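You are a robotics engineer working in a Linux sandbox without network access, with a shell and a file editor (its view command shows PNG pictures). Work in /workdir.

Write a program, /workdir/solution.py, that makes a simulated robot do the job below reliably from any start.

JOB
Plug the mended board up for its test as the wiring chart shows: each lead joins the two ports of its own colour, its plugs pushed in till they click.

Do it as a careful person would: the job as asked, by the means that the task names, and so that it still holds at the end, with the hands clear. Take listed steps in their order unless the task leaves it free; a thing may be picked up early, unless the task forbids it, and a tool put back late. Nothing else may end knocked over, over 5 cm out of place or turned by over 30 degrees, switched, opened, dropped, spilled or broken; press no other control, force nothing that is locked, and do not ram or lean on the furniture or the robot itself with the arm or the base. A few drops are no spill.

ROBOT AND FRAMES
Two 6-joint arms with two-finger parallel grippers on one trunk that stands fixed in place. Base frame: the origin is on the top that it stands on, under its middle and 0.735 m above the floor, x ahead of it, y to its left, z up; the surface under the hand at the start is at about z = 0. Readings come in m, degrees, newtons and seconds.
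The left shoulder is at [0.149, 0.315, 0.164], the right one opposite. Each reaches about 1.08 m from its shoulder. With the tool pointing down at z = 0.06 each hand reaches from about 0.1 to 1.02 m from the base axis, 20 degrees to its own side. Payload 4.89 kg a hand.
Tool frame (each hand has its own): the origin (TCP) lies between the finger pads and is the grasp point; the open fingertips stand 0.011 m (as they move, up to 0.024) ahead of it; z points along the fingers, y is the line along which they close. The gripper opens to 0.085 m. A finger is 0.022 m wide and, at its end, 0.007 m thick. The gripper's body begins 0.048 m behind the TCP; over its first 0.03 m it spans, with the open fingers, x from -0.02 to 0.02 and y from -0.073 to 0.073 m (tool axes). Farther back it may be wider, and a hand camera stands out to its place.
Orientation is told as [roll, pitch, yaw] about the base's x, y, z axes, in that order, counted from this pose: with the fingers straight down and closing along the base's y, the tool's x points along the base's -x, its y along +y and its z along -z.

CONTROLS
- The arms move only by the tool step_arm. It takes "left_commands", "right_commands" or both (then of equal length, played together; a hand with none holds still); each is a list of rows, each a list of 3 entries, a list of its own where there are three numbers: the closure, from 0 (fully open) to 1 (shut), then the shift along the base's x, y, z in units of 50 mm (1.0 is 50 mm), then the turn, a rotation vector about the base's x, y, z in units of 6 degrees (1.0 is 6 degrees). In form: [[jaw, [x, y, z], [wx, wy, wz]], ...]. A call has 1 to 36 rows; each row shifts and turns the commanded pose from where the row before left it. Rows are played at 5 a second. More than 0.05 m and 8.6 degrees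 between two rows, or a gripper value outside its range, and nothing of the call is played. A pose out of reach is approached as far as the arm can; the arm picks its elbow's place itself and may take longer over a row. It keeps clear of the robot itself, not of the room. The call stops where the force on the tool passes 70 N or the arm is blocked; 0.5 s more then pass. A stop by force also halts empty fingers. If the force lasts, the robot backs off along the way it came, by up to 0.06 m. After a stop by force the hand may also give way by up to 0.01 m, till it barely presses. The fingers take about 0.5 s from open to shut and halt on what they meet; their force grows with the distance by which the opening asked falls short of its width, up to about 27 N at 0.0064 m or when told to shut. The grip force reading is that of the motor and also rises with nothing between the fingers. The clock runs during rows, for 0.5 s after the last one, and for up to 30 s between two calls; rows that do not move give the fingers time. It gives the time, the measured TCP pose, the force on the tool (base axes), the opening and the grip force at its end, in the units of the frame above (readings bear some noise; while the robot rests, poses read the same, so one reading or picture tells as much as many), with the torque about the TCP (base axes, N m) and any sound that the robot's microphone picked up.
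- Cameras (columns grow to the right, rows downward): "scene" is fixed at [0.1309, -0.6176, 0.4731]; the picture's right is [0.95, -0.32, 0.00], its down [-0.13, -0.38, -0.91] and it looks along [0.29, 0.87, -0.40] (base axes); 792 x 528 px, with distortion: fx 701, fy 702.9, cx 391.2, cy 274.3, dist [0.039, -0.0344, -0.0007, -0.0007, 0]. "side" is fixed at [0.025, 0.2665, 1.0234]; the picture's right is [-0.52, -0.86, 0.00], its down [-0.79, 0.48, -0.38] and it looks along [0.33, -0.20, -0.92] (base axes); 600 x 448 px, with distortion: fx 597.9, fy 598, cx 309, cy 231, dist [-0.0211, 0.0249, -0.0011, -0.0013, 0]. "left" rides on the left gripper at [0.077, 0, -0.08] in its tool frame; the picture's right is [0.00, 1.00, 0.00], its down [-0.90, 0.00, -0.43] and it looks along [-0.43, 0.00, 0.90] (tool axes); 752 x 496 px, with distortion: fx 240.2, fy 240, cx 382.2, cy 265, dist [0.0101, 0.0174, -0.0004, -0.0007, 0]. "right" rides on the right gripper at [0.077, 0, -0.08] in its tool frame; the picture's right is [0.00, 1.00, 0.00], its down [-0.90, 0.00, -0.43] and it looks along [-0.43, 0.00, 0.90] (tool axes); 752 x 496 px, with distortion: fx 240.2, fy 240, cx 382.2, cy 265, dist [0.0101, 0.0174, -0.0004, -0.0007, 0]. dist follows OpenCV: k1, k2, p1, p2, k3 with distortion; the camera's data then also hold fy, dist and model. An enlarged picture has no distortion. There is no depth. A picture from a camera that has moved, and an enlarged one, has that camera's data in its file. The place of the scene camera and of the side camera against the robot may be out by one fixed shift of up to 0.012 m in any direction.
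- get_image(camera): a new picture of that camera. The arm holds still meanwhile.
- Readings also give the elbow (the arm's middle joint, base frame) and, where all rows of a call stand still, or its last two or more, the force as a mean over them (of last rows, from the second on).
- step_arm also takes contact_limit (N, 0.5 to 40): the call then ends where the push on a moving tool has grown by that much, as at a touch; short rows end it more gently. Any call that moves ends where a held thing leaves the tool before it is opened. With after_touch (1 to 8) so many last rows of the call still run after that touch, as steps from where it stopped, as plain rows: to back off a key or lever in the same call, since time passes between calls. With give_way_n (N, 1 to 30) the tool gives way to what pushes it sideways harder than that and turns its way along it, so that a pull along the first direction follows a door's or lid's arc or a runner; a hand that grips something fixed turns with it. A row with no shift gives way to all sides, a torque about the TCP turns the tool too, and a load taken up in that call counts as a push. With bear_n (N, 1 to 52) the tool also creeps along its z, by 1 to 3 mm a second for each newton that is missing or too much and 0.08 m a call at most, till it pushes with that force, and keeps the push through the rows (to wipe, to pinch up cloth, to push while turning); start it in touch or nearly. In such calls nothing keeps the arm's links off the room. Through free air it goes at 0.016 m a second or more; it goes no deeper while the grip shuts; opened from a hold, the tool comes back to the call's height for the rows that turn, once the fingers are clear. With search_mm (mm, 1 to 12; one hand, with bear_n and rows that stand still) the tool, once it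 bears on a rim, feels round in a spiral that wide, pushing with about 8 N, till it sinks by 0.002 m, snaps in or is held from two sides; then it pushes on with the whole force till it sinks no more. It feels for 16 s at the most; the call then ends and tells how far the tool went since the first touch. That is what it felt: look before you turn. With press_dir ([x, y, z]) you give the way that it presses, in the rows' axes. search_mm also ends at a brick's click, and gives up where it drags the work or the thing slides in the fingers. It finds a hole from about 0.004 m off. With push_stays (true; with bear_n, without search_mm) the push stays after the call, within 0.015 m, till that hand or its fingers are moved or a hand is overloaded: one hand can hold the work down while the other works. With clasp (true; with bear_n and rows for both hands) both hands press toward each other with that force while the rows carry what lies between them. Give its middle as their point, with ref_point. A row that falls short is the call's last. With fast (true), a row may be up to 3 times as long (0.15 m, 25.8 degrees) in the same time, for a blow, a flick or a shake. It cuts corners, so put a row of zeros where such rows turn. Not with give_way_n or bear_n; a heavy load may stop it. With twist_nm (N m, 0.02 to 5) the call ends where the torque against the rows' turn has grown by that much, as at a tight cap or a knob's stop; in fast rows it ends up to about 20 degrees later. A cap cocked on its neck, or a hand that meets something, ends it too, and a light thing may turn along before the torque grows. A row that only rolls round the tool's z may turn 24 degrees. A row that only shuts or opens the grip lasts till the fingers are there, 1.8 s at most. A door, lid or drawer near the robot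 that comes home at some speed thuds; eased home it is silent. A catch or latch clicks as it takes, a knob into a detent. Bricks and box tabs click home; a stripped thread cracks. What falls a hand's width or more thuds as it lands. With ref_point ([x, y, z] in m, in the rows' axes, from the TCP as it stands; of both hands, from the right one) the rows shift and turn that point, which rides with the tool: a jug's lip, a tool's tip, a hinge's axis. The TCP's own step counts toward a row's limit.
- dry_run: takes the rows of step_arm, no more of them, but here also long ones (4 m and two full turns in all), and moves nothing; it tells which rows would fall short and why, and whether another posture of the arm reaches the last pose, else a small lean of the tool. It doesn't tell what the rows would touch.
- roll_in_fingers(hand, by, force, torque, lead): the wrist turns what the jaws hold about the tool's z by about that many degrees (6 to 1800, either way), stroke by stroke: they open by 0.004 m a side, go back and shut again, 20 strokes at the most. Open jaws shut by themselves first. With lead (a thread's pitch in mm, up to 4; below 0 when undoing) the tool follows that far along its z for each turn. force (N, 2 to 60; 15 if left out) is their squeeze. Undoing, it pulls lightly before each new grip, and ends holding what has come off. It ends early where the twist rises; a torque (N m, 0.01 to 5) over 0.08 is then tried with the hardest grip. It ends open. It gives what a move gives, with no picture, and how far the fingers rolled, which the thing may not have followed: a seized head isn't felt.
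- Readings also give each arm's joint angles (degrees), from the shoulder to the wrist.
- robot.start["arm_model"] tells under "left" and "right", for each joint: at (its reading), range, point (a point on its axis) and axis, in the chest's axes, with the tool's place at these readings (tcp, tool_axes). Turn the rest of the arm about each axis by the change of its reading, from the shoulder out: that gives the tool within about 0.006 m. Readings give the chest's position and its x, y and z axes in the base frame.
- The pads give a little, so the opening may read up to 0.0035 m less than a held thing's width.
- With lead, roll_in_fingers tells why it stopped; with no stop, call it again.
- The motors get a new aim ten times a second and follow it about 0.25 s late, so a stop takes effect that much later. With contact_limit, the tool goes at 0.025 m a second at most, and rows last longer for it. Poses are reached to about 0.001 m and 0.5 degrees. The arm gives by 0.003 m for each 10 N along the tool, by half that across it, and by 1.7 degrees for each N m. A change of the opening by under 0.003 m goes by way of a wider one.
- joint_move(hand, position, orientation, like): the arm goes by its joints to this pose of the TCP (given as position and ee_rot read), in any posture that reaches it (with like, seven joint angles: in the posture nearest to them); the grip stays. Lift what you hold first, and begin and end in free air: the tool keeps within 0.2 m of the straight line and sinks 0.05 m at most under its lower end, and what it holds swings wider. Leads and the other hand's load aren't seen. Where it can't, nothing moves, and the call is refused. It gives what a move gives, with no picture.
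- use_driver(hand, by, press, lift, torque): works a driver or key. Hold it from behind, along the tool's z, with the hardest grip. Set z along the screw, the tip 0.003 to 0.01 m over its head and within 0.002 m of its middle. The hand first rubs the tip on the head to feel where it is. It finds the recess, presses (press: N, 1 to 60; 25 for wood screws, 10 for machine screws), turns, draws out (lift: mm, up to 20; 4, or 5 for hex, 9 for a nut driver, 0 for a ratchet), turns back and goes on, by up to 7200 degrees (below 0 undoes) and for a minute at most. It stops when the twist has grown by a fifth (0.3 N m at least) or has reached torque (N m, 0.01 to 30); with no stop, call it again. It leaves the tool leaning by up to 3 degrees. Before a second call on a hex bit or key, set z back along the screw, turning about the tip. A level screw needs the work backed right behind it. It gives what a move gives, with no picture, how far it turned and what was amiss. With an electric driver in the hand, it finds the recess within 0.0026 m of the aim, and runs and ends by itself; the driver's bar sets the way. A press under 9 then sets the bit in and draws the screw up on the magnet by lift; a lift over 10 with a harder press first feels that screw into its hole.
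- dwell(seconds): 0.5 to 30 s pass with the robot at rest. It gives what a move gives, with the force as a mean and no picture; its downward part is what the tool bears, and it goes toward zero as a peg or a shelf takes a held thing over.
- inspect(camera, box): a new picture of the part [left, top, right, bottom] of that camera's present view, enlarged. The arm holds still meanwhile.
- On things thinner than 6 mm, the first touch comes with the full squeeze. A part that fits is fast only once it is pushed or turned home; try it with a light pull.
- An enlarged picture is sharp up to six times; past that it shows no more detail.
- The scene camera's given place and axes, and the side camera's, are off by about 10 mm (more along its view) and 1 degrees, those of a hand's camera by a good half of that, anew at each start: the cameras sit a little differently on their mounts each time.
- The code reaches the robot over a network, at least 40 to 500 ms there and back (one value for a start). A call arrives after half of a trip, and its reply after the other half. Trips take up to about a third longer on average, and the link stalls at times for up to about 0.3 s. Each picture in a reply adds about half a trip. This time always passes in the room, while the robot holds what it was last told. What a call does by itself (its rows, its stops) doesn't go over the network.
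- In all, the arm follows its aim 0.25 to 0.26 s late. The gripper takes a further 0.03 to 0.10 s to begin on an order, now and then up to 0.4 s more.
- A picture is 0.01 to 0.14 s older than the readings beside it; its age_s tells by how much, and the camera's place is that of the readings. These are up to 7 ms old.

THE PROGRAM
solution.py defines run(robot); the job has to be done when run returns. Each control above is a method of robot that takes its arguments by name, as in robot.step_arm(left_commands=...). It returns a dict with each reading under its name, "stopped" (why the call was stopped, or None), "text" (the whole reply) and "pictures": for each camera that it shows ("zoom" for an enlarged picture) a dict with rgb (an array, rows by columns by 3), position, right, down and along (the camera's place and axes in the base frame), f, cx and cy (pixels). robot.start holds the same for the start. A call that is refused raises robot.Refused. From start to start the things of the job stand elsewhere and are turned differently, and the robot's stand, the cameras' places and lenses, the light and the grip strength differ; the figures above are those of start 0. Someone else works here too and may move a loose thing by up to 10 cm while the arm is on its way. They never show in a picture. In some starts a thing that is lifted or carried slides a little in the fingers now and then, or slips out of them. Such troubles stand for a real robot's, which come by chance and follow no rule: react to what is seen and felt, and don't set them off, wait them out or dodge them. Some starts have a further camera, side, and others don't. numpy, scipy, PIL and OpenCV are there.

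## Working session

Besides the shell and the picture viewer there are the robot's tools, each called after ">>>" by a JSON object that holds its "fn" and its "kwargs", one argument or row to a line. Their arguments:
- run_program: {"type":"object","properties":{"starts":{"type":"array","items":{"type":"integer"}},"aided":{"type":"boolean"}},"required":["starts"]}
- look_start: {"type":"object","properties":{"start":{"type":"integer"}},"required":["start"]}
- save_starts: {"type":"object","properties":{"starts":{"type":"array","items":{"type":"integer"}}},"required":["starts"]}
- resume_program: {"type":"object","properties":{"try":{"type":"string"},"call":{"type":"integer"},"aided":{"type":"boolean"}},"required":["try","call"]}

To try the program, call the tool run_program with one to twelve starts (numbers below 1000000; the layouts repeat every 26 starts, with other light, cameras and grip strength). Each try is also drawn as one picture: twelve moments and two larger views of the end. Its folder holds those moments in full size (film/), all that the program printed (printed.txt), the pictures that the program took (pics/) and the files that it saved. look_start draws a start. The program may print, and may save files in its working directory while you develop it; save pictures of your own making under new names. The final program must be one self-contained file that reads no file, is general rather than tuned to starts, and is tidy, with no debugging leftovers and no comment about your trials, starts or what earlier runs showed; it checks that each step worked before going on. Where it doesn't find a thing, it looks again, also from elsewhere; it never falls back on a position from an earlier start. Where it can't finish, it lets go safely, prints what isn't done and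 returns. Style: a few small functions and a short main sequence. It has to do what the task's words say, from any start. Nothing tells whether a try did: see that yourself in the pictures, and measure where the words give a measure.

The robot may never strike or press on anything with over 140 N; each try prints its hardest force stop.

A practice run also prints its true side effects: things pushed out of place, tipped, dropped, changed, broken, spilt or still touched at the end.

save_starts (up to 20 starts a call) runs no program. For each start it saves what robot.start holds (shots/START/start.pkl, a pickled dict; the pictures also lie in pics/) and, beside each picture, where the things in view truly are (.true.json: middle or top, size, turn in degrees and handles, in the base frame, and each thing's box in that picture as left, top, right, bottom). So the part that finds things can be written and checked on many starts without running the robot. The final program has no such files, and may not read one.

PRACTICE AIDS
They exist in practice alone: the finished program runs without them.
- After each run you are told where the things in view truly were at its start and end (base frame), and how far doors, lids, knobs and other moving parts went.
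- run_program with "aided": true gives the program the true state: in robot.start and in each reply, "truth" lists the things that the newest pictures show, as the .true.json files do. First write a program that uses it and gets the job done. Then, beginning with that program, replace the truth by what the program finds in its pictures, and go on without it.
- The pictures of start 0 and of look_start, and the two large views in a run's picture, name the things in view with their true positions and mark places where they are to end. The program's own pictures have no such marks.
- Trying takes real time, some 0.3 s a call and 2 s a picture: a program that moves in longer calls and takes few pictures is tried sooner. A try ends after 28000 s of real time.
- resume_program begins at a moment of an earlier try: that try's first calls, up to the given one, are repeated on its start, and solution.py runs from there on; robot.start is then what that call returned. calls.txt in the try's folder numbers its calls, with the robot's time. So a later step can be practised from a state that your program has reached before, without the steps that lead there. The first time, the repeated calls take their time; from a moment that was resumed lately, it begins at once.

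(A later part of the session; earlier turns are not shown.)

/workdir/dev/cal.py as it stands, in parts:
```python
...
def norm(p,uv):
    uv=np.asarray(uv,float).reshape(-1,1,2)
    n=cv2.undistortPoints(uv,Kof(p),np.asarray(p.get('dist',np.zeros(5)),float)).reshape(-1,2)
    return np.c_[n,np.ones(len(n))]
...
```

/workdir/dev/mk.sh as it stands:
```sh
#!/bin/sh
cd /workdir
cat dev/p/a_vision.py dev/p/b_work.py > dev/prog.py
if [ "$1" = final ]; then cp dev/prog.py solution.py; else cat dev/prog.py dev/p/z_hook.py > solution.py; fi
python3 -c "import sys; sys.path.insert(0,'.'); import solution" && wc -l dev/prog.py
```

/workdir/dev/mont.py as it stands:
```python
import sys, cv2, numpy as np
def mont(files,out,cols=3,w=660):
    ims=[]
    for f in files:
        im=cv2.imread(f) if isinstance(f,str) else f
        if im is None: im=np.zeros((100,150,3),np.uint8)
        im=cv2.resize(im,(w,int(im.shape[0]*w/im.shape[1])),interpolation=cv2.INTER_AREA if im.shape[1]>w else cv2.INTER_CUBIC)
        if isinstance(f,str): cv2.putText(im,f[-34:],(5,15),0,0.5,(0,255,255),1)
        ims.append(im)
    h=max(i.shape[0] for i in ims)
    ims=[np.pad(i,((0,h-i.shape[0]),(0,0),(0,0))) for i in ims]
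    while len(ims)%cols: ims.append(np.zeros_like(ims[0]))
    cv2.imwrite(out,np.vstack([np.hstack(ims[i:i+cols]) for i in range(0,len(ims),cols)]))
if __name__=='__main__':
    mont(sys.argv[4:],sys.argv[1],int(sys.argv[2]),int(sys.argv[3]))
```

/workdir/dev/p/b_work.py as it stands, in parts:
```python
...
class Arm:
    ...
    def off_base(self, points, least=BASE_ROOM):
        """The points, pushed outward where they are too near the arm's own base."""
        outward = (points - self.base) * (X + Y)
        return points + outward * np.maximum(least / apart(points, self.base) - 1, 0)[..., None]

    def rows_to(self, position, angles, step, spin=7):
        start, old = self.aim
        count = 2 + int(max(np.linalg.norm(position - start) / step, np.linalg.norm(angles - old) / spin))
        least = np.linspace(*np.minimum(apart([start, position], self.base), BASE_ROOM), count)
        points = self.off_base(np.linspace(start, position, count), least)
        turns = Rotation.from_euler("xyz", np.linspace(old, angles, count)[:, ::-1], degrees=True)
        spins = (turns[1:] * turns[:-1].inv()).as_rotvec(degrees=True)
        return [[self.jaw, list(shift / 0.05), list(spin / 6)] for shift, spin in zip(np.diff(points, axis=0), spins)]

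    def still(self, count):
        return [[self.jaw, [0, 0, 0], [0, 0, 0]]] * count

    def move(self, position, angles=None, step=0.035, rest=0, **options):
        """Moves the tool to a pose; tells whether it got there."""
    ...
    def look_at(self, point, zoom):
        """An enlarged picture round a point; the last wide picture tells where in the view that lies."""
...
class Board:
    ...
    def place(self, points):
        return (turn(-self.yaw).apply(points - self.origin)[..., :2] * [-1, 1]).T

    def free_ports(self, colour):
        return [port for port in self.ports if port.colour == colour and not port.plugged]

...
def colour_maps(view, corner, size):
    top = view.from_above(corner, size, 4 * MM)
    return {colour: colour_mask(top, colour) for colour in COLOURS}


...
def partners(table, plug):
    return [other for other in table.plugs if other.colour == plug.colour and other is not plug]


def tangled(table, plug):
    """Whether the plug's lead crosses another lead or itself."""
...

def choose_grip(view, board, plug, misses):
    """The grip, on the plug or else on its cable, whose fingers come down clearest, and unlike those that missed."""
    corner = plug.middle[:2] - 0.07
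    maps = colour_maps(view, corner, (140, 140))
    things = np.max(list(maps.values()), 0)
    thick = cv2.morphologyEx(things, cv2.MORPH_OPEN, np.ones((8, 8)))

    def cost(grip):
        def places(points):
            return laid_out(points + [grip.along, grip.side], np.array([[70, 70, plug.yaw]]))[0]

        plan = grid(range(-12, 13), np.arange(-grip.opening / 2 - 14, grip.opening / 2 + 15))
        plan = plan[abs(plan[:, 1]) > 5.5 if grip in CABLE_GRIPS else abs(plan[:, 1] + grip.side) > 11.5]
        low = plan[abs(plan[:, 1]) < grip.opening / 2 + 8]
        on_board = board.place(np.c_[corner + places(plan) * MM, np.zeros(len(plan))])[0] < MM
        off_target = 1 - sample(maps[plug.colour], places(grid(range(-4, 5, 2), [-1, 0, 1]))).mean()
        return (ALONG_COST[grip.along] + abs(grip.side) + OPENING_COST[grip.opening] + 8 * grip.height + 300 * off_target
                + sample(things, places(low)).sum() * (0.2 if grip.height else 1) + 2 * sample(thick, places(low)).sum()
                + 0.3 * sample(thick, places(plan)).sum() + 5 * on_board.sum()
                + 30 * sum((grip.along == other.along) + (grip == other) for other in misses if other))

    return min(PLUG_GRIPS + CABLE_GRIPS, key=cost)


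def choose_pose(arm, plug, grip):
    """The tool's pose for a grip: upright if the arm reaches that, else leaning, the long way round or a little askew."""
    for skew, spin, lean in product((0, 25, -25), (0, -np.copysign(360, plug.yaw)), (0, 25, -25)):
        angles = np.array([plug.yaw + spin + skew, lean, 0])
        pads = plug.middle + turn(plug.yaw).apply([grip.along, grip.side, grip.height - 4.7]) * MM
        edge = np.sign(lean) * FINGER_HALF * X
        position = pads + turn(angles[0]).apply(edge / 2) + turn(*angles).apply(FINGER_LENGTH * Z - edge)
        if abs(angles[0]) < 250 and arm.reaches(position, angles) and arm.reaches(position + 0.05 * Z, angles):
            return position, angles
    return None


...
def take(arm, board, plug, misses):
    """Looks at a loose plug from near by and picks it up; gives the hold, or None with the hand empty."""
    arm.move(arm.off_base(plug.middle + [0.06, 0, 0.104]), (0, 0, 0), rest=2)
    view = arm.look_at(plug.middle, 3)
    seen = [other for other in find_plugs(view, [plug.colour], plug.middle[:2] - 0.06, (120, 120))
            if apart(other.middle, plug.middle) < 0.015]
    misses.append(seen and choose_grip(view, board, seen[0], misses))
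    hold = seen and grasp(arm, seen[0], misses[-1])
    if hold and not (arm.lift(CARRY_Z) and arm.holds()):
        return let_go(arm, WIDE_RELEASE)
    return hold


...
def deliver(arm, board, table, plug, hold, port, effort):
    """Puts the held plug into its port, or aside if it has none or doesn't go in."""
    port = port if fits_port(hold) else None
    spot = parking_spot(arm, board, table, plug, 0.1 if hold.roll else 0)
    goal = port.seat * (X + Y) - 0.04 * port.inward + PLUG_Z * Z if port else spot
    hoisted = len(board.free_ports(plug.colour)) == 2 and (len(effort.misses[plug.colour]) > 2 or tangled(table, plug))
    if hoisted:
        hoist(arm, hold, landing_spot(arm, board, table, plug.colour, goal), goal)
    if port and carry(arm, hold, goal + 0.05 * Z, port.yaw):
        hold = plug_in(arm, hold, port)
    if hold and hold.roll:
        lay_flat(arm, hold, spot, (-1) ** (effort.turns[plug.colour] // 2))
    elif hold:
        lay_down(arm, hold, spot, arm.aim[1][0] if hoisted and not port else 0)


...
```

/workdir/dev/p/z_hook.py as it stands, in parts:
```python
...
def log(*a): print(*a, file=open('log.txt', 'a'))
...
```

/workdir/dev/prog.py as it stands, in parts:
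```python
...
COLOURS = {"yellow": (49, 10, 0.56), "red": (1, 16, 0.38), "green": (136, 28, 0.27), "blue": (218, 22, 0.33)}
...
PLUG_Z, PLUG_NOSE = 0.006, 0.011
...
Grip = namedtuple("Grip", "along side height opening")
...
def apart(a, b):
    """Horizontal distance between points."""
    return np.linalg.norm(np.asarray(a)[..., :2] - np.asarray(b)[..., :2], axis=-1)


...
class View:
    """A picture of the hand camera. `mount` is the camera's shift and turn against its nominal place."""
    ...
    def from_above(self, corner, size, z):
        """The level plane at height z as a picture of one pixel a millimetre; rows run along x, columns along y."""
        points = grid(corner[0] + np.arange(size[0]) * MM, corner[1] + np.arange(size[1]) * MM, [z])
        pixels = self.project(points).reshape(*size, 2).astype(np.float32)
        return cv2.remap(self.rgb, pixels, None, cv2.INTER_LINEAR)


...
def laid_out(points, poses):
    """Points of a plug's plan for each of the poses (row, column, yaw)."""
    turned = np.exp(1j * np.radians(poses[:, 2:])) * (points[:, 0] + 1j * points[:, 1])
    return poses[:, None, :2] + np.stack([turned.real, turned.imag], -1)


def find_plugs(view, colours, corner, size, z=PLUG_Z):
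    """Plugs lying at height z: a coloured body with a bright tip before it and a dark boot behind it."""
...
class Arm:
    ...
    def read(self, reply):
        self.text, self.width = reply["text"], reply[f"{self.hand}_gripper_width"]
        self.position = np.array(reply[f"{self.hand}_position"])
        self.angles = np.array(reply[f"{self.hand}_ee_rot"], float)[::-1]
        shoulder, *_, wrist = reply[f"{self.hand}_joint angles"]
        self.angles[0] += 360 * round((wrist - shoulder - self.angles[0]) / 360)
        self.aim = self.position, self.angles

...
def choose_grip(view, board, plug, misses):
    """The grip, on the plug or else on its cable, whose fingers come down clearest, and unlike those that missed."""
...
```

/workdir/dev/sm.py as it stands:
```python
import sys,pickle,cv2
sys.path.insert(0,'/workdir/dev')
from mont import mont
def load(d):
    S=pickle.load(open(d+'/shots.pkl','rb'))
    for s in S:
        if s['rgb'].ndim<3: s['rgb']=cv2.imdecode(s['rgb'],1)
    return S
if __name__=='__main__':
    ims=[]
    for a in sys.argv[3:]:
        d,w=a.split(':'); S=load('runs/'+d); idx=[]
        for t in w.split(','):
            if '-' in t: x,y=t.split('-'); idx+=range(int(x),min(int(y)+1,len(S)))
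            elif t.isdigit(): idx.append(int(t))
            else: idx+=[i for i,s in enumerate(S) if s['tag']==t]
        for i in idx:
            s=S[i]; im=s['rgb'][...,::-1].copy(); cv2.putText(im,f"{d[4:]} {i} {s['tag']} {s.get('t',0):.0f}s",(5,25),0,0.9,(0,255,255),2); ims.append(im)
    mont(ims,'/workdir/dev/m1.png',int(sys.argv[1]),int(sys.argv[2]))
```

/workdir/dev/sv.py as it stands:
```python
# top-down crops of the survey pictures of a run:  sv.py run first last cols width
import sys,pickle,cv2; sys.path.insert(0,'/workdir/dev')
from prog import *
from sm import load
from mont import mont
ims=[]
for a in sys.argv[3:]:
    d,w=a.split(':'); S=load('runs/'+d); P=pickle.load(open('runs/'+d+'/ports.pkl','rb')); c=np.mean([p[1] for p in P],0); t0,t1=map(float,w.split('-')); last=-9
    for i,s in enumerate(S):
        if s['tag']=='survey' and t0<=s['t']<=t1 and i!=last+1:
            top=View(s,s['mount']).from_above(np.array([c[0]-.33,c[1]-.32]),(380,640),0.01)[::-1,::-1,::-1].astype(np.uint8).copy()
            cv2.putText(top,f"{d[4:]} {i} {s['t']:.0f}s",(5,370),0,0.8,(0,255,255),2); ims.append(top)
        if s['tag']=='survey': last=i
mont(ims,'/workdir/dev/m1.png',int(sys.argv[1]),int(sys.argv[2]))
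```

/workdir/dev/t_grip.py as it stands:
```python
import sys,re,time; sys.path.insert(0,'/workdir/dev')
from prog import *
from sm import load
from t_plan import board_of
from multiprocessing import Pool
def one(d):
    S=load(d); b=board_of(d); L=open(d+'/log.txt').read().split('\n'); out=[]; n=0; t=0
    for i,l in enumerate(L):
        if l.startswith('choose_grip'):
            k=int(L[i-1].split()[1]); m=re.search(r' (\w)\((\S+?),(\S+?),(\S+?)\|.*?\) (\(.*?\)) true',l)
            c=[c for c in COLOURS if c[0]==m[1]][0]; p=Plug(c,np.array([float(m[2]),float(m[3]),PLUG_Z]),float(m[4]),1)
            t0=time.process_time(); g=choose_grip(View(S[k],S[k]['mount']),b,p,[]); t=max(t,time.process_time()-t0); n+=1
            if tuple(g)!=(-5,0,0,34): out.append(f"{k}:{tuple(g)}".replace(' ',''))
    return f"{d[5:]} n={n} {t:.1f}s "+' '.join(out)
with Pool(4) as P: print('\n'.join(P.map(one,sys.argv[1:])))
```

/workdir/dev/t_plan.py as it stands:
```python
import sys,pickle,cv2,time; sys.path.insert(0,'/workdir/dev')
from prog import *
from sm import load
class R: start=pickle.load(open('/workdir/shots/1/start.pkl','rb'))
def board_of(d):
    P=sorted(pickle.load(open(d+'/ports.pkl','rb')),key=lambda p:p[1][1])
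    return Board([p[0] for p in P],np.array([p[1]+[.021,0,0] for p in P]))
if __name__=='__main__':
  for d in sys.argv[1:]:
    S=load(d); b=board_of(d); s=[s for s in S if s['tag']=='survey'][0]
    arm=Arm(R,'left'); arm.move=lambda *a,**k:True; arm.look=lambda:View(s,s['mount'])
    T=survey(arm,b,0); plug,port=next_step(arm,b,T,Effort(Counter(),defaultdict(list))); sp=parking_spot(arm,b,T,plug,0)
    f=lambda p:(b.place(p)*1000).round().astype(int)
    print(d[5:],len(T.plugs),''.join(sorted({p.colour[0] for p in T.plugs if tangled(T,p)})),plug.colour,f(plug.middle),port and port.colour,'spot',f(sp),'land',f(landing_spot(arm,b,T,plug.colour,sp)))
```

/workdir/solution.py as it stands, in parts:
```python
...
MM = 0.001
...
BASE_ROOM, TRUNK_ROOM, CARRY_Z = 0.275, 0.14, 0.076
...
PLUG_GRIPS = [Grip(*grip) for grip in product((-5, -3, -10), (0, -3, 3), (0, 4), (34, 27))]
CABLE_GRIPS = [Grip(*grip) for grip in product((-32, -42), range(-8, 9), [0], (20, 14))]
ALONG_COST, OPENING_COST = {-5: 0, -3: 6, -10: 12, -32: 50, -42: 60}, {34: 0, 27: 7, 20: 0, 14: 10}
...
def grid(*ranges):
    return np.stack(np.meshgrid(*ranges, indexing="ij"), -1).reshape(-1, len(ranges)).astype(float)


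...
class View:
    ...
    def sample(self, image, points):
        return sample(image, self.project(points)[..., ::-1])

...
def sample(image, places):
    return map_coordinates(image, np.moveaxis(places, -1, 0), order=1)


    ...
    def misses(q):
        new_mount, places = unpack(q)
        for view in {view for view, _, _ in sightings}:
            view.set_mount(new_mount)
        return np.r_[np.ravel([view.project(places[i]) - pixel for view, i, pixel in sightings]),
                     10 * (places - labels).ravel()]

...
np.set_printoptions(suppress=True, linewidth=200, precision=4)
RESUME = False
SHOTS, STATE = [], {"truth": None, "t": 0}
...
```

```bash
cd /workdir && cat > dev/vg.py <<'E'
import sys,re; sys.path.insert(0,'/workdir/dev')
from prog import *
from sm import load
from t_plan import board_of
from mont import mont
ims=[]
for a in sys.argv[1:]:
    d,ks=a.split(':'); d='runs/'+d; S=load(d); b=board_of(d); L=open(d+'/log.txt').read().split('\n')
    for k in map(int,ks.split(',')):
        l=L[[i for i,l in enumerate(L) if l.startswith(f'  shot {k} ')][0]+1]
        m=re.search(r' (\w)\((\S+?),(\S+?),(\S+?)\|.*?\) (\(.*?\)) true',l)
        c=[c for c in COLOURS if c[0]==m[1]][0]; v=View(S[k],S[k]['mount']); mid=np.array([float(m[2]),float(m[3]),PLUG_Z])
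        p=min(find_plugs(v,[c],mid[:2]-.06,(120,120)),key=lambda q:apart(q.middle,mid)); g=choose_grip(v,b,p,[])
        im=cv2.resize(v.from_above(p.middle[:2]-.07,(140,140),.006)[...,::-1].astype(np.uint8),None,fx=3,fy=3)
        for gg,col in ((Grip(*eval(m[5])),(255,0,255)),(g,(255,255,255))):
            for s in (-1,1):
                q=laid_out(np.array([[gg.along+x,gg.side+s*(gg.opening/2+y)] for x,y in((-11,0),(11,0),(11,7),(-11,7))]),np.array([[70,70,p.yaw]]))[0]
                cv2.polylines(im,[(q[:,::-1]*3+1).astype(np.int32)],True,col,1)
        cv2.putText(im,f"{d[9:]} {k} {tuple(g)}",(5,20),0,0.6,(0,255,255),2); ims.append(im)
mont(ims,'/workdir/dev/m1.png',min(5,len(ims)),380)
E
python3 dev/vg.py 018_start6:22,24 018_start9:22,24 017_start11:16,18 017_start20:15 018_start12:22,61 018_start3:23
```

```text
(no output)
```

View /workdir/dev/m1.png

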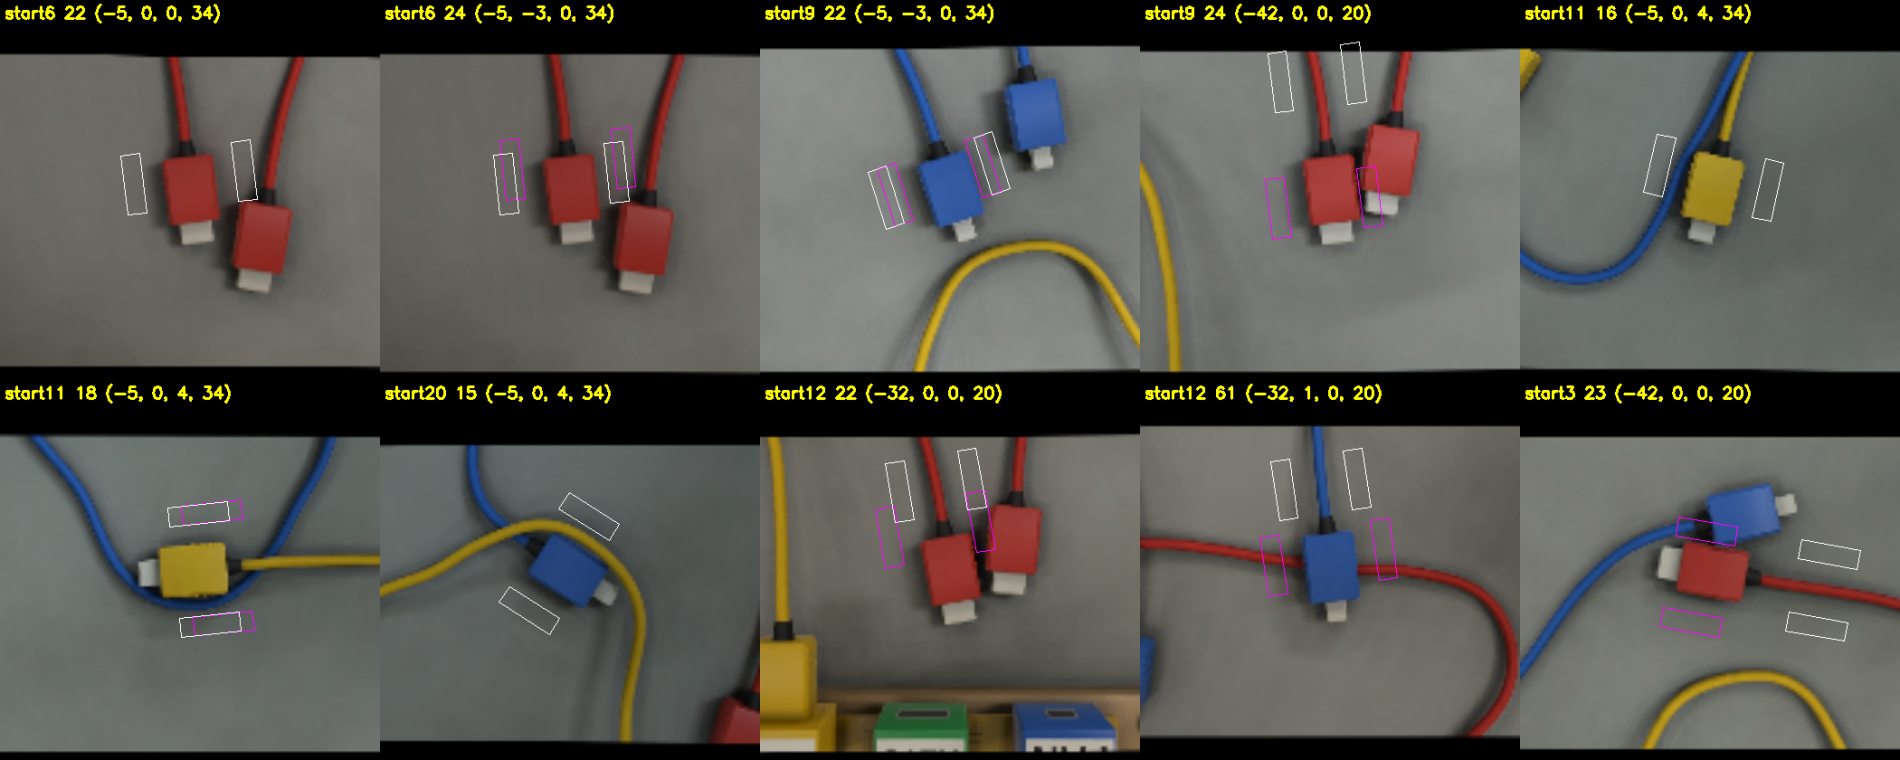

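```bash
cd /workdir && python3 - <<'E'
p='dev/p/b_work.py'; s=open(p).read()
def rep(a,b):
    global s
    assert s.count(a)==1,(a,s.count(a))
    s=s.replace(a,b)
def between(a,b,new):
    global s
    i=s.index(a); j=s.index(b,i); s=s[:i]+new+s[j:]
between('def choose_grip(','def choose_pose(','''def choose_grip(view, board, plug, misses):
    """The grip, on the plug or else on its cable, whose fingers come down clearest, and unlike those that missed."""
    def places(points):
        return laid_out(points, np.array([[70, 70, plug.yaw]]))[0]

    corner = plug.middle[:2] - 0.07
    maps = colour_maps(view, corner, (140, 140))
    body = places(np.array([[-15, -11.5], [-15, 11.5], [13, 11.5], [13, -11.5]]))[:, ::-1].round().astype(np.int32)
    things = cv2.fillConvexPoly(np.max(list(maps.values()), 0), body, 0)
    thick = cv2.dilate(cv2.erode(things, np.ones((9, 9))), np.ones((15, 15)))

    def cost(grip):
        plan = grid(range(-12, 13), np.arange(-grip.opening / 2 - 14, grip.opening / 2 + 15))
        plan = plan[abs(plan[:, 1]) > 5.5]
        high, low, pads = (places(points + grip[:2]) for points in (
            plan, plan[abs(plan[:, 1]) < grip.opening / 2 + 8], grid(range(-4, 5, 2), [-1, 0, 1])))
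        on_board = board.place(np.c_[corner + high * MM, np.zeros(len(high))])[0] < MM
        return (ALONG_COST[grip.along] + abs(grip.side) + OPENING_COST[grip.opening] + 8 * grip.height
                + 300 * (1 - sample(maps[plug.colour], pads).mean()) + sample(things, low).sum() * (0.25 if grip.height else 1)
                + 2 * sample(thick, low).sum() + 0.1 * sample(thick, high).sum() + 5 * on_board.sum()
                + 30 * sum((grip.along == other.along) + (grip == other) for other in misses if other))

    return min(PLUG_GRIPS + CABLE_GRIPS, key=cost)


''')
rep("view = arm.look_at(plug.middle, 3)","view = arm.look_at(plug.middle, 2.4)")
open(p,'w').write(s)
E
dev/mk.sh; python3 dev/t_grip.py runs/017* runs/018* | grep ':'; grep -n "" runs/018_start3/calls.txt | sed -n 1,3p; awk '$0~/ 19[3-6]\.[0-9]/' runs/018_start3/calls.txt | cut -c1-100;  awk '$0~/ (16[7-9]|29[1-3]|25[0-2])\.[0-9]/' runs/018_start12/calls.txt | cut -c1-100; sed -i 's/^RESUME = False/RESUME = True/' solution.py
```

```text
757 dev/prog.py
017_start11 n=14 0.2s 16:(-5,0,4,34) 18:(-5,0,4,34) 24:(-32,0,0,20)
017_start20 n=13 0.2s 15:(-5,0,4,34) 19:(-3,0,0,34)
017_start23 n=11 0.2s 37:(-5,-3,0,27)
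017_start24 n=26 0.2s 18:(-5,3,0,27)
017_start4 n=11 0.2s 23:(-5,3,4,27)
018_start10 n=11 0.2s 22:(-5,-3,0,34)
018_start12 n=24 0.2s 22:(-42,-1,0,20) 24:(-42,-1,0,20) 26:(-32,1,0,20) 29:(-32,0,0,20) 48:(-5,-3,0,27) 50:(-5,-3,0,27) 58:(-3,-3,0,27) 61:(-32,1,0,20) 64:(-3,0,0,34) 66:(-5,-3,0,34)
018_start2 n=11 0.2s 32:(-5,3,0,34)
018_start24 n=11 0.2s 18:(-5,3,0,27)
018_start3 n=22 0.2s 23:(-42,0,0,20) 25:(-42,0,0,20) 28:(-42,0,0,20) 30:(-42,0,0,20) 32:(-42,0,0,20) 34:(-42,0,0,20) 37:(-42,0,0,20) 39:(-32,0,0,20) 41:(-32,0,0,20) 43:(-32,0,0,20) 46:(-32,0,0,20) 48:(-32,0,0,20) 56:(-3,3,0,27)
018_start6 n=12 0.2s 20:(-5,3,0,34) 22:(-5,-3,0,27) 24:(-5,-3,0,27)
018_start8 n=11 0.2s 22:(-5,-3,0,34)
018_start9 n=15 0.2s 22:(-5,-3,0,34) 24:(-42,-1,0,20) 26:(-42,0,0,20) 28:(-32,1,0,20)
1:1 1.2 s step_arm
2:2 4.5 s step_arm
3:3 7.7 s step_arm
111 194.1 s step_arm
112 196.3 s step_arm
113 196.4 s get_image
100 168.9 s step_arm
101 169.1 s get_image
157 250.4 s step_arm
158 252.6 s step_arm
159 252.8 s get_image
175 291.1 s step_arm
176 293.2 s step_arm
177 293.4 s get_image
```

>>> {"fn": "resume_program", "kwargs": {
  "try": "018_start12",
  "call": 176,
  "aided": true
}}

```text
start 12: the program ran to its end; ended at 630 s after 199 calls; force stops 0; side effects: none; picture: runs/019_start12/film.png
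truly, at the start (base frame, m): blue lead middle [0.25, 0.039, 0.003]; blue plug middle [0.342, 0.082, 0.006], turned -80.0 degrees; blue plug middle [0.351, 0.031, 0.006], turned -80.0 degrees; green lead middle [0.253, 0.339, 0.003]; green plug middle [0.35, 0.365, 0.006], turned -90.0 degrees; green plug middle [0.35, 0.313, 0.006], turned -90.0 degrees; yellow lead middle [0.245, -0.044, 0.003]; yellow plug middle [0.345, -0.053, 0.006], turned -110.0 degrees; yellow plug middle [0.327, -0.102, 0.006], turned -110.0 degrees; red lead middle [0.256, 0.154, 0.003]; red plug middle [0.334, 0.22, 0.006], turned -65.0 degrees; red plug middle [0.356, 0.173, 0.006], turned -65.0 degrees; wiring chart middle [0.589, 0.16, 0.133], turned -90.0 degrees; red scrap tray middle [0.32, 0.595, 0.014], turned -90.0 degrees; new copper stator middle [0.41, 0.715, 0.019], turned -90.0 degrees; burnt stator middle [0.235, 0.715, 0.019], turned -90.0 degrees
truly, at the end (base frame, m): blue lead middle [0.306, 0.333, 0.032]; blue plug middle [0.379, 0.236, 0.032], turned -90.0 degrees; blue plug middle [0.379, 0.425, 0.032], turned -90.0 degrees; green lead middle [0.286, 0.255, 0.016]; green plug middle [0.379, 0.32, 0.032], turned -90.0 degrees; green plug middle [0.379, 0.192, 0.032], turned -90.0 degrees; yellow lead middle [0.286, 0.086, 0.017]; yellow plug middle [0.379, 0.148, 0.032], turned -90.0 degrees; yellow plug middle [0.379, 0.02, 0.032], turned -90.0 degrees; red lead middle [0.32, -0.005, 0.03]; red plug middle [0.379, 0.104, 0.032], turned 90.0 degrees; red plug middle [0.379, -0.085, 0.032], turned 90.0 degrees; wiring chart middle [0.589, 0.16, 0.133], turned -90.0 degrees; power board leaflet middle [0.549, -0.49, 0.133], turned -90.0 degrees; white block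 capacitor middle [0.325, -0.32, 0.018], turned -90.0 degrees; blue relay middle [0.325, -0.25, 0.014], turned -90.0 degrees
All four leads are plugged in.
```

>>> {"fn": "resume_program", "kwargs": {
  "try": "018_start3",
  "call": 112,
  "aided": true
}}

```text
start 3: the program ran to its end; ended at 445 s after 154 calls; force stops 0; side effects: none; picture: runs/020_start3/film.png
truly, at the start (base frame, m): blue lead middle [0.27, 0.128, 0.003]; blue plug middle [0.368, 0.168, 0.006], turned -94.0 degrees; blue plug middle [0.364, 0.116, 0.006], turned -94.0 degrees; green lead middle [0.259, 0.382, 0.003]; green plug middle [0.359, 0.397, 0.006], turned -96.0 degrees; green plug middle [0.353, 0.346, 0.006], turned -96.0 degrees; yellow lead middle [0.26, -0.111, 0.003]; yellow plug middle [0.331, -0.039, 0.006], turned -60.0 degrees; yellow plug middle [0.357, -0.084, 0.006], turned -60.0 degrees; red lead middle [0.207, 0.249, 0.003]; red plug middle [0.302, 0.212, 0.006], turned -126.0 degrees; red plug middle [0.271, 0.17, 0.006], turned -126.0 degrees; red scrap tray middle [0.32, 0.595, 0.014], turned -90.0 degrees; new copper stator middle [0.41, 0.715, 0.019], turned -90.0 degrees; wiring chart middle [0.593, 0.17, 0.133], turned -90.0 degrees; burnt stator middle [0.235, 0.715, 0.019], turned -90.0 degrees
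truly, at the end (base frame, m): blue lead middle [0.309, 0.338, 0.022]; blue plug middle [0.379, 0.425, 0.032], turned -90.0 degrees; blue plug middle [0.379, 0.236, 0.032], turned -90.0 degrees; green lead middle [0.286, 0.257, 0.017]; green plug middle [0.379, 0.32, 0.032], turned -90.0 degrees; green plug middle [0.379, 0.192, 0.032], turned -90.0 degrees; yellow lead middle [0.286, 0.085, 0.016]; yellow plug middle [0.379, 0.148, 0.032], turned -90.0 degrees; yellow plug middle [0.379, 0.02, 0.032], turned -90.0 degrees; red lead middle [0.297, 0.008, 0.021]; red plug middle [0.379, 0.104, 0.032], turned -90.0 degrees; red plug middle [0.379, -0.085, 0.032], turned -90.0 degrees; wiring chart middle [0.593, 0.17, 0.133], turned -90.0 degrees; white block capacitor middle [0.325, -0.32, 0.018], turned -90.0 degrees; power board leaflet middle [0.549, -0.49, 0.133], turned -90.0 degrees; blue relay middle [0.325, -0.25, 0.014], turned -90.0 degrees
All four leads are plugged in.
```

```bash
cd /workdir; python3 dev/sum.py 019 020; grep -v shot runs/020_start3/log.txt | awk '/next_step/{n++} n==1' | cut -c1-190; echo; grep -v shot runs/019_start12/log.txt | awk '/next_step/{n++} n==1' | cut -c1-190; grep choose_grip runs/019_start12/log.txt | cut -c1-150;  python3 dev/sv.py 6 320 019_start12:0-999 020_start3:0-300
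```

```text
019_start12  None+ None+ None None None None R^!tip70+ R!tip40- R^<n10,p-8> R[yaw-132]. G. G. B. B.++++++++
020_start3  None+++ None None None None R(-42,0,20)!stop R. G. G. B. B[yaw-142].++++++++
next_step t=247.7 r(0.185,0.067,-101|1.26) -> [ 0.3777 -0.0857  0.0325] [0.0s]
    mv 251.4 l 9 [0.2445 0.0693 0.1087] [-0.2, 0.3, -0.1] 0.0848 [-0.9, 0.2, 0.1]
choose_grip t=251.4 r(0.186,0.068,-100|1.31) (-42, -1, 0, 20) true ('r', [0.186, 0.068, 0.006], 261.0, 90) [0.2s]
choose_pose t=251.4 (array([0.1921, 0.1093, 0.0255]), array([-100.,    0.,    0.])) [0.0s]
    mv 255.8 l 15 [0.1913 0.1103 0.0634] [-100.1, 0.3, -0.2] 0.0207 [-0.5, -0.9, -0.3]
    mv 259.7 l 14 [0.1918 0.1108 0.0241] [-100.1, 0.3, -0.2] 0.0207 [0.0, 1.2, 0.5] stopped in row 14 (left hand): the force on the tool changed by as much as was asked; the commanded pose n
    mv 260.5 l 1 [0.1916 0.1108 0.0252] [-100.1, 0.3, -0.2] 0.0207 [0.7, -0.7, -0.2]
    mv 262.7 l 6 [0.1916 0.1107 0.0251] [-100.1, 0.3, -0.2] 0.0032 [0.0, -0.3, -0.7]
    mv 264.0 l 3 [0.1916 0.1108 0.0761] [-100.1, 0.3, -0.2] 0.0032 [0.6, 0.6, 0.8]
take t=264.0 Hold(offset=array([ 0.0434,  0.    , -0.0189]), lean=np.float64(0.0), roll=0) [0.4s]
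parking_spot t=264.0 [0.1686 0.1494 0.006 ] [0.1s]
    mv 264.9 l 1 [0.1914 0.1108 0.076 ] [-100.1, 0.3, -0.2] 0.0032 [-0.1, 0.3, -0.4]
    mv 268.5 l 15 [0.1254 0.1495 0.0658] [-0.4, 0.0, -0.1] 0.0032 [-0.1, 0.4, 0.6]
    mv 272.0 l 14 [0.1258 0.1494 0.027 ] [0.0, 0.0, -0.1] 0.0032 [-1.0, 0.4, -0.8]
    mv 273.6 l 3 [0.1258 0.1494 0.027 ] [0.0, 0.0, -0.1] 0.0463 [0.2, -1.1, -0.6]
    mv 274.8 l 3 [0.1261 0.1493 0.0772] [0.0, -0.1, -0.2] 0.0463 [-0.1, -0.1, 0.2]
    mv 277.6 l 11 [0.3479 0.1698 0.2688] [-0.1, 9.9, 0.0] 0.0463 [0.0, -0.7, 0.4]
survey t=277.6 r(0.152,0.120,-50|1.28) b(0.163,0.082,102|1.25) g(0.352,0.344,-9|1.21) g(0.358,0.394,-12|1.19) b(0.098,-0.168,-51|0.96) [1.1s]

next_step t=345.2 r(0.301,0.070,-54|1.14) -> [0.3778 0.1044 0.0325] [0.0s]
    mv 348.8 l 8 [0.3597 0.0696 0.1097] [0.1, -0.1, 0.0] 0.085 [1.1, 0.5, -1.2]
choose_grip t=348.8 r(0.301,0.071,-56|1.08) (-5, 0, 0, 34) true ('r', [0.3, 0.072, 0.01], 215.0, 83) [0.2s]
choose_pose t=348.8 (array([0.2984, 0.0756, 0.0255]), array([-55.5,   0. ,   0. ])) [0.0s]
    mv 351.9 l 8 [0.2967 0.0752 0.065 ] [-55.5, -0.1, 0.3] 0.0339 [-0.3, -0.2, 0.1]
    mv 355.4 l 14 [0.2969 0.0754 0.0242] [-55.3, 0.0, 0.2] 0.0339 [-0.3, -0.5, -1.1]
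    mv 357.9 l 7 [0.2967 0.0754 0.0246] [-55.3, 0.0, 0.2] 0.0116 [-0.5, 0.3, -0.1]
    mv 359.2 l 3 [0.2966 0.0754 0.0755] [-55.3, 0.0, 0.1] 0.0116 [0.3, 0.4, -0.6]
take t=359.2 Hold(offset=array([ 0.0058,  0.    , -0.0186]), lean=np.float64(0.0), roll=70) [0.3s]
parking_spot t=359.2 [ 0.2887 -0.0296  0.006 ] [0.1s]
    mv 363.3 l 16 [0.2796 0.1    0.3891] [-55.3, 0.0, 0.1] 0.0116 [0.4, -1.2, -2.0]
    mv 367.8 l 19 [ 0.1395 -0.1182  0.3841] [30.3, -0.1, -0.3] 0.0116 [-0.3, 0.3, -0.5]
    mv 369.3 l 4 [ 0.1471 -0.1128  0.3139] [30.3, -0.1, -0.3] 0.0116 [0.2, 1.1, 0.1]
    mv 371.5 l 8 [ 0.2402 -0.0568  0.2146] [30.2, -0.1, -0.3] 0.0116 [-0.8, 0.8, -0.2]
    mv 373.8 l 8 [ 0.2838 -0.0332  0.0742] [30.3, -0.1, -0.3] 0.0116 [-0.9, 0.1, -0.5]
hoist t=373.8 True [ 0.1188 -0.1296  0.006 ] [ 0.2887 -0.0296  0.006 ] [0.0s]
    mv 375.5 l 5 [ 0.2826 -0.0299  0.0936] [0.0, -0.1, 0.0] 0.0116 [0.0, -0.4, -0.6]
    mv 378.5 l 11 [ 0.2818 -0.0472  0.0822] [-0.4, 0.0, 69.9] 0.0116 [-0.8, -0.3, 0.6]
    mv 380.6 l 7 [ 0.282  -0.0473  0.0619] [-0.4, 0.0, 69.7] 0.0116 [-1.1, 0.0, 0.2]
    mv 382.1 l 3 [ 0.2819 -0.0473  0.0619] [-0.4, 0.0, 69.7] 0.027 [-0.9, 0.3, -0.1]
    mv 383.3 l 3 [ 0.2816 -0.0938  0.0783] [-0.4, 0.1, 69.7] 0.027 [-0.3, 0.0, -0.4]
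    mv 386.2 l 11 [ 0.2826 -0.0942  0.1395] [0.0, -0.2, 0.0] 0.027 [-0.4, -0.9, 0.3]
lay_flat t=386.2 70 1 [0.0s]
    mv 389.1 l 11 [0.3476 0.1701 0.2701] [0.1, 9.6, -0.1] 0.027 [-0.9, -0.4, 0.1]
survey t=389.1 b(0.172,0.092,8|1.30) b(0.167,0.030,2|1.23) g(0.350,0.314,0|1.23) g(0.349,0.364,-4|1.21) r(0.245,-0.063,2|1.19) r(0.099,-0.126,-118|1.04) [0.9s]
choose_grip t=348.8 r(0.301,0.071,-56|1.08) (-5, 0, 0, 34) true ('r', [0.3, 0.072, 0.01], 215.0, 83) [0.2s]
choose_grip t=393.1 r(0.246,-0.064,-2|1.29) (-5, 0, 0, 34) true ('r', [0.246, -0.064, 0.007], 178.0, 90) [0.1s]
choose_grip t=421.2 r(0.236,-0.068,-10|1.31) (-5, 0, 0, 34) true ('r', [0.236, -0.069, 0.008], 170.0, 99) [0.2s]
choose_grip t=464.5 r(0.188,-0.140,-132|1.32) (-5, 0, 0, 34) true ('r', [0.187, -0.141, 0.006], 49.0, 90) [0.2s]
choose_grip t=498.6 g(0.350,0.314,0|1.33) (-5, 0, 0, 34) true ('g', [0.35, 0.313, 0.006], 0.0, 90) [0.2s]
choose_grip t=527.1 g(0.352,0.360,40|1.33) (-5, 0, 0, 34) true ('g', [0.352, 0.36, 0.006], 40.0, 90) [0.2s]
choose_grip t=554.2 b(0.173,0.093,8|1.32) (-5, 0, 0, 34) true ('b', [0.173, 0.092, 0.006], 7.0, 90) [0.2s]
choose_grip t=582.0 b(0.194,0.035,-98|1.33) (-5, 0, 0, 34) true ('b', [0.194, 0.034, 0.006], 262.0, 90) [0.2s]
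```

View /workdir/dev/m1.png

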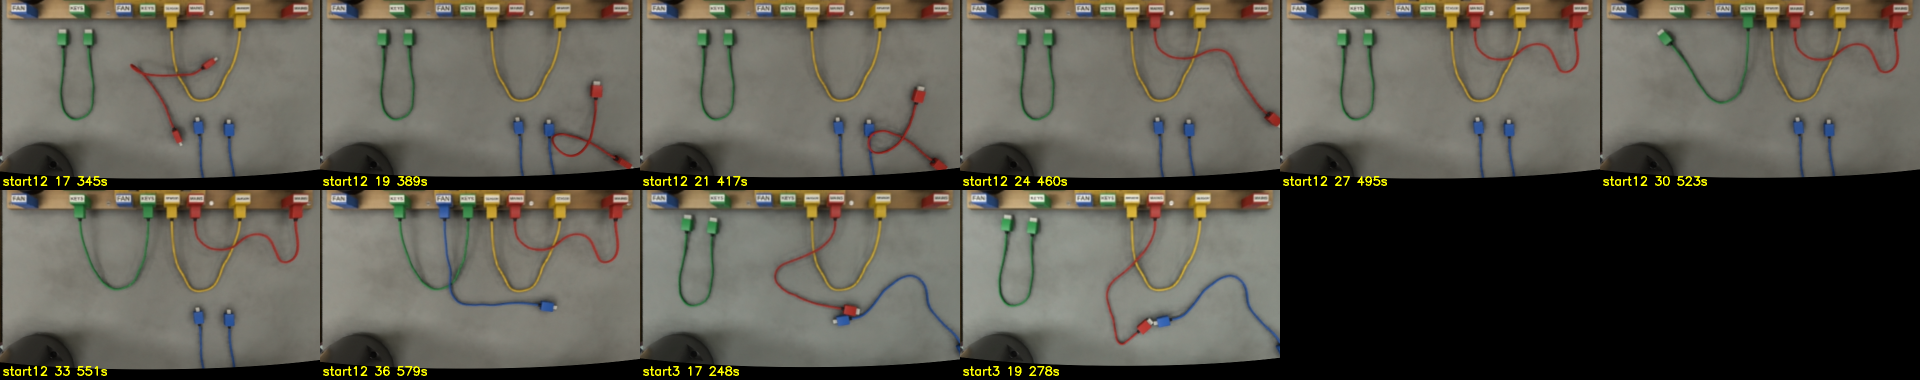

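```bash
cd /workdir && python3 - <<'E'
p='dev/p/b_work.py'; s=open(p).read()
def rep(a,b):
    global s
    assert s.count(a)==1,(a,s.count(a))
    s=s.replace(a,b)
def between(a,b,new):
    global s
    i=s.index(a); j=s.index(b,i); s=s[:i]+new+s[j:]
between('    def rows_to(','    def still(','''    def rows_to(self, position, angles, step, spin=7):
        """Rows from the aim to a pose, on a straight line that bends round the arm's base."""
        def shifts(count):
            least = np.linspace(*np.minimum(apart([start, position], self.base), BASE_ROOM), count + 1)
            return np.diff(self.off_base(np.linspace(start, position, count + 1), least), axis=0)

        start, old = self.aim
        count = 1 + int(max(20 * np.linalg.norm(shifts(20), axis=1).max() / step, np.linalg.norm(angles - old) / spin))
        turns = Rotation.from_euler("xyz", np.linspace(old, angles, count + 1)[:, ::-1], degrees=True)
        spins = (turns[1:] * turns[:-1].inv()).as_rotvec(degrees=True)
        return [[self.jaw, list(shift / 0.05), list(spin / 6)] for shift, spin in zip(shifts(count), spins)]

''')
rep('''    hoisted = len(board.free_ports(plug.colour)) == 2 and (len(effort.misses[plug.colour]) > 2 or tangled(table, plug))
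''','''    hoisted = len(board.free_ports(plug.colour)) == 2 and (
        len(effort.misses[plug.colour]) > 2 or not partners(table, plug) or tangled(table, plug))
''')
open(p,'w').write(s)
E
dev/mk.sh; grep -n "^RESUME" solution.py
```

```text
761 dev/prog.py
767:RESUME = False
```

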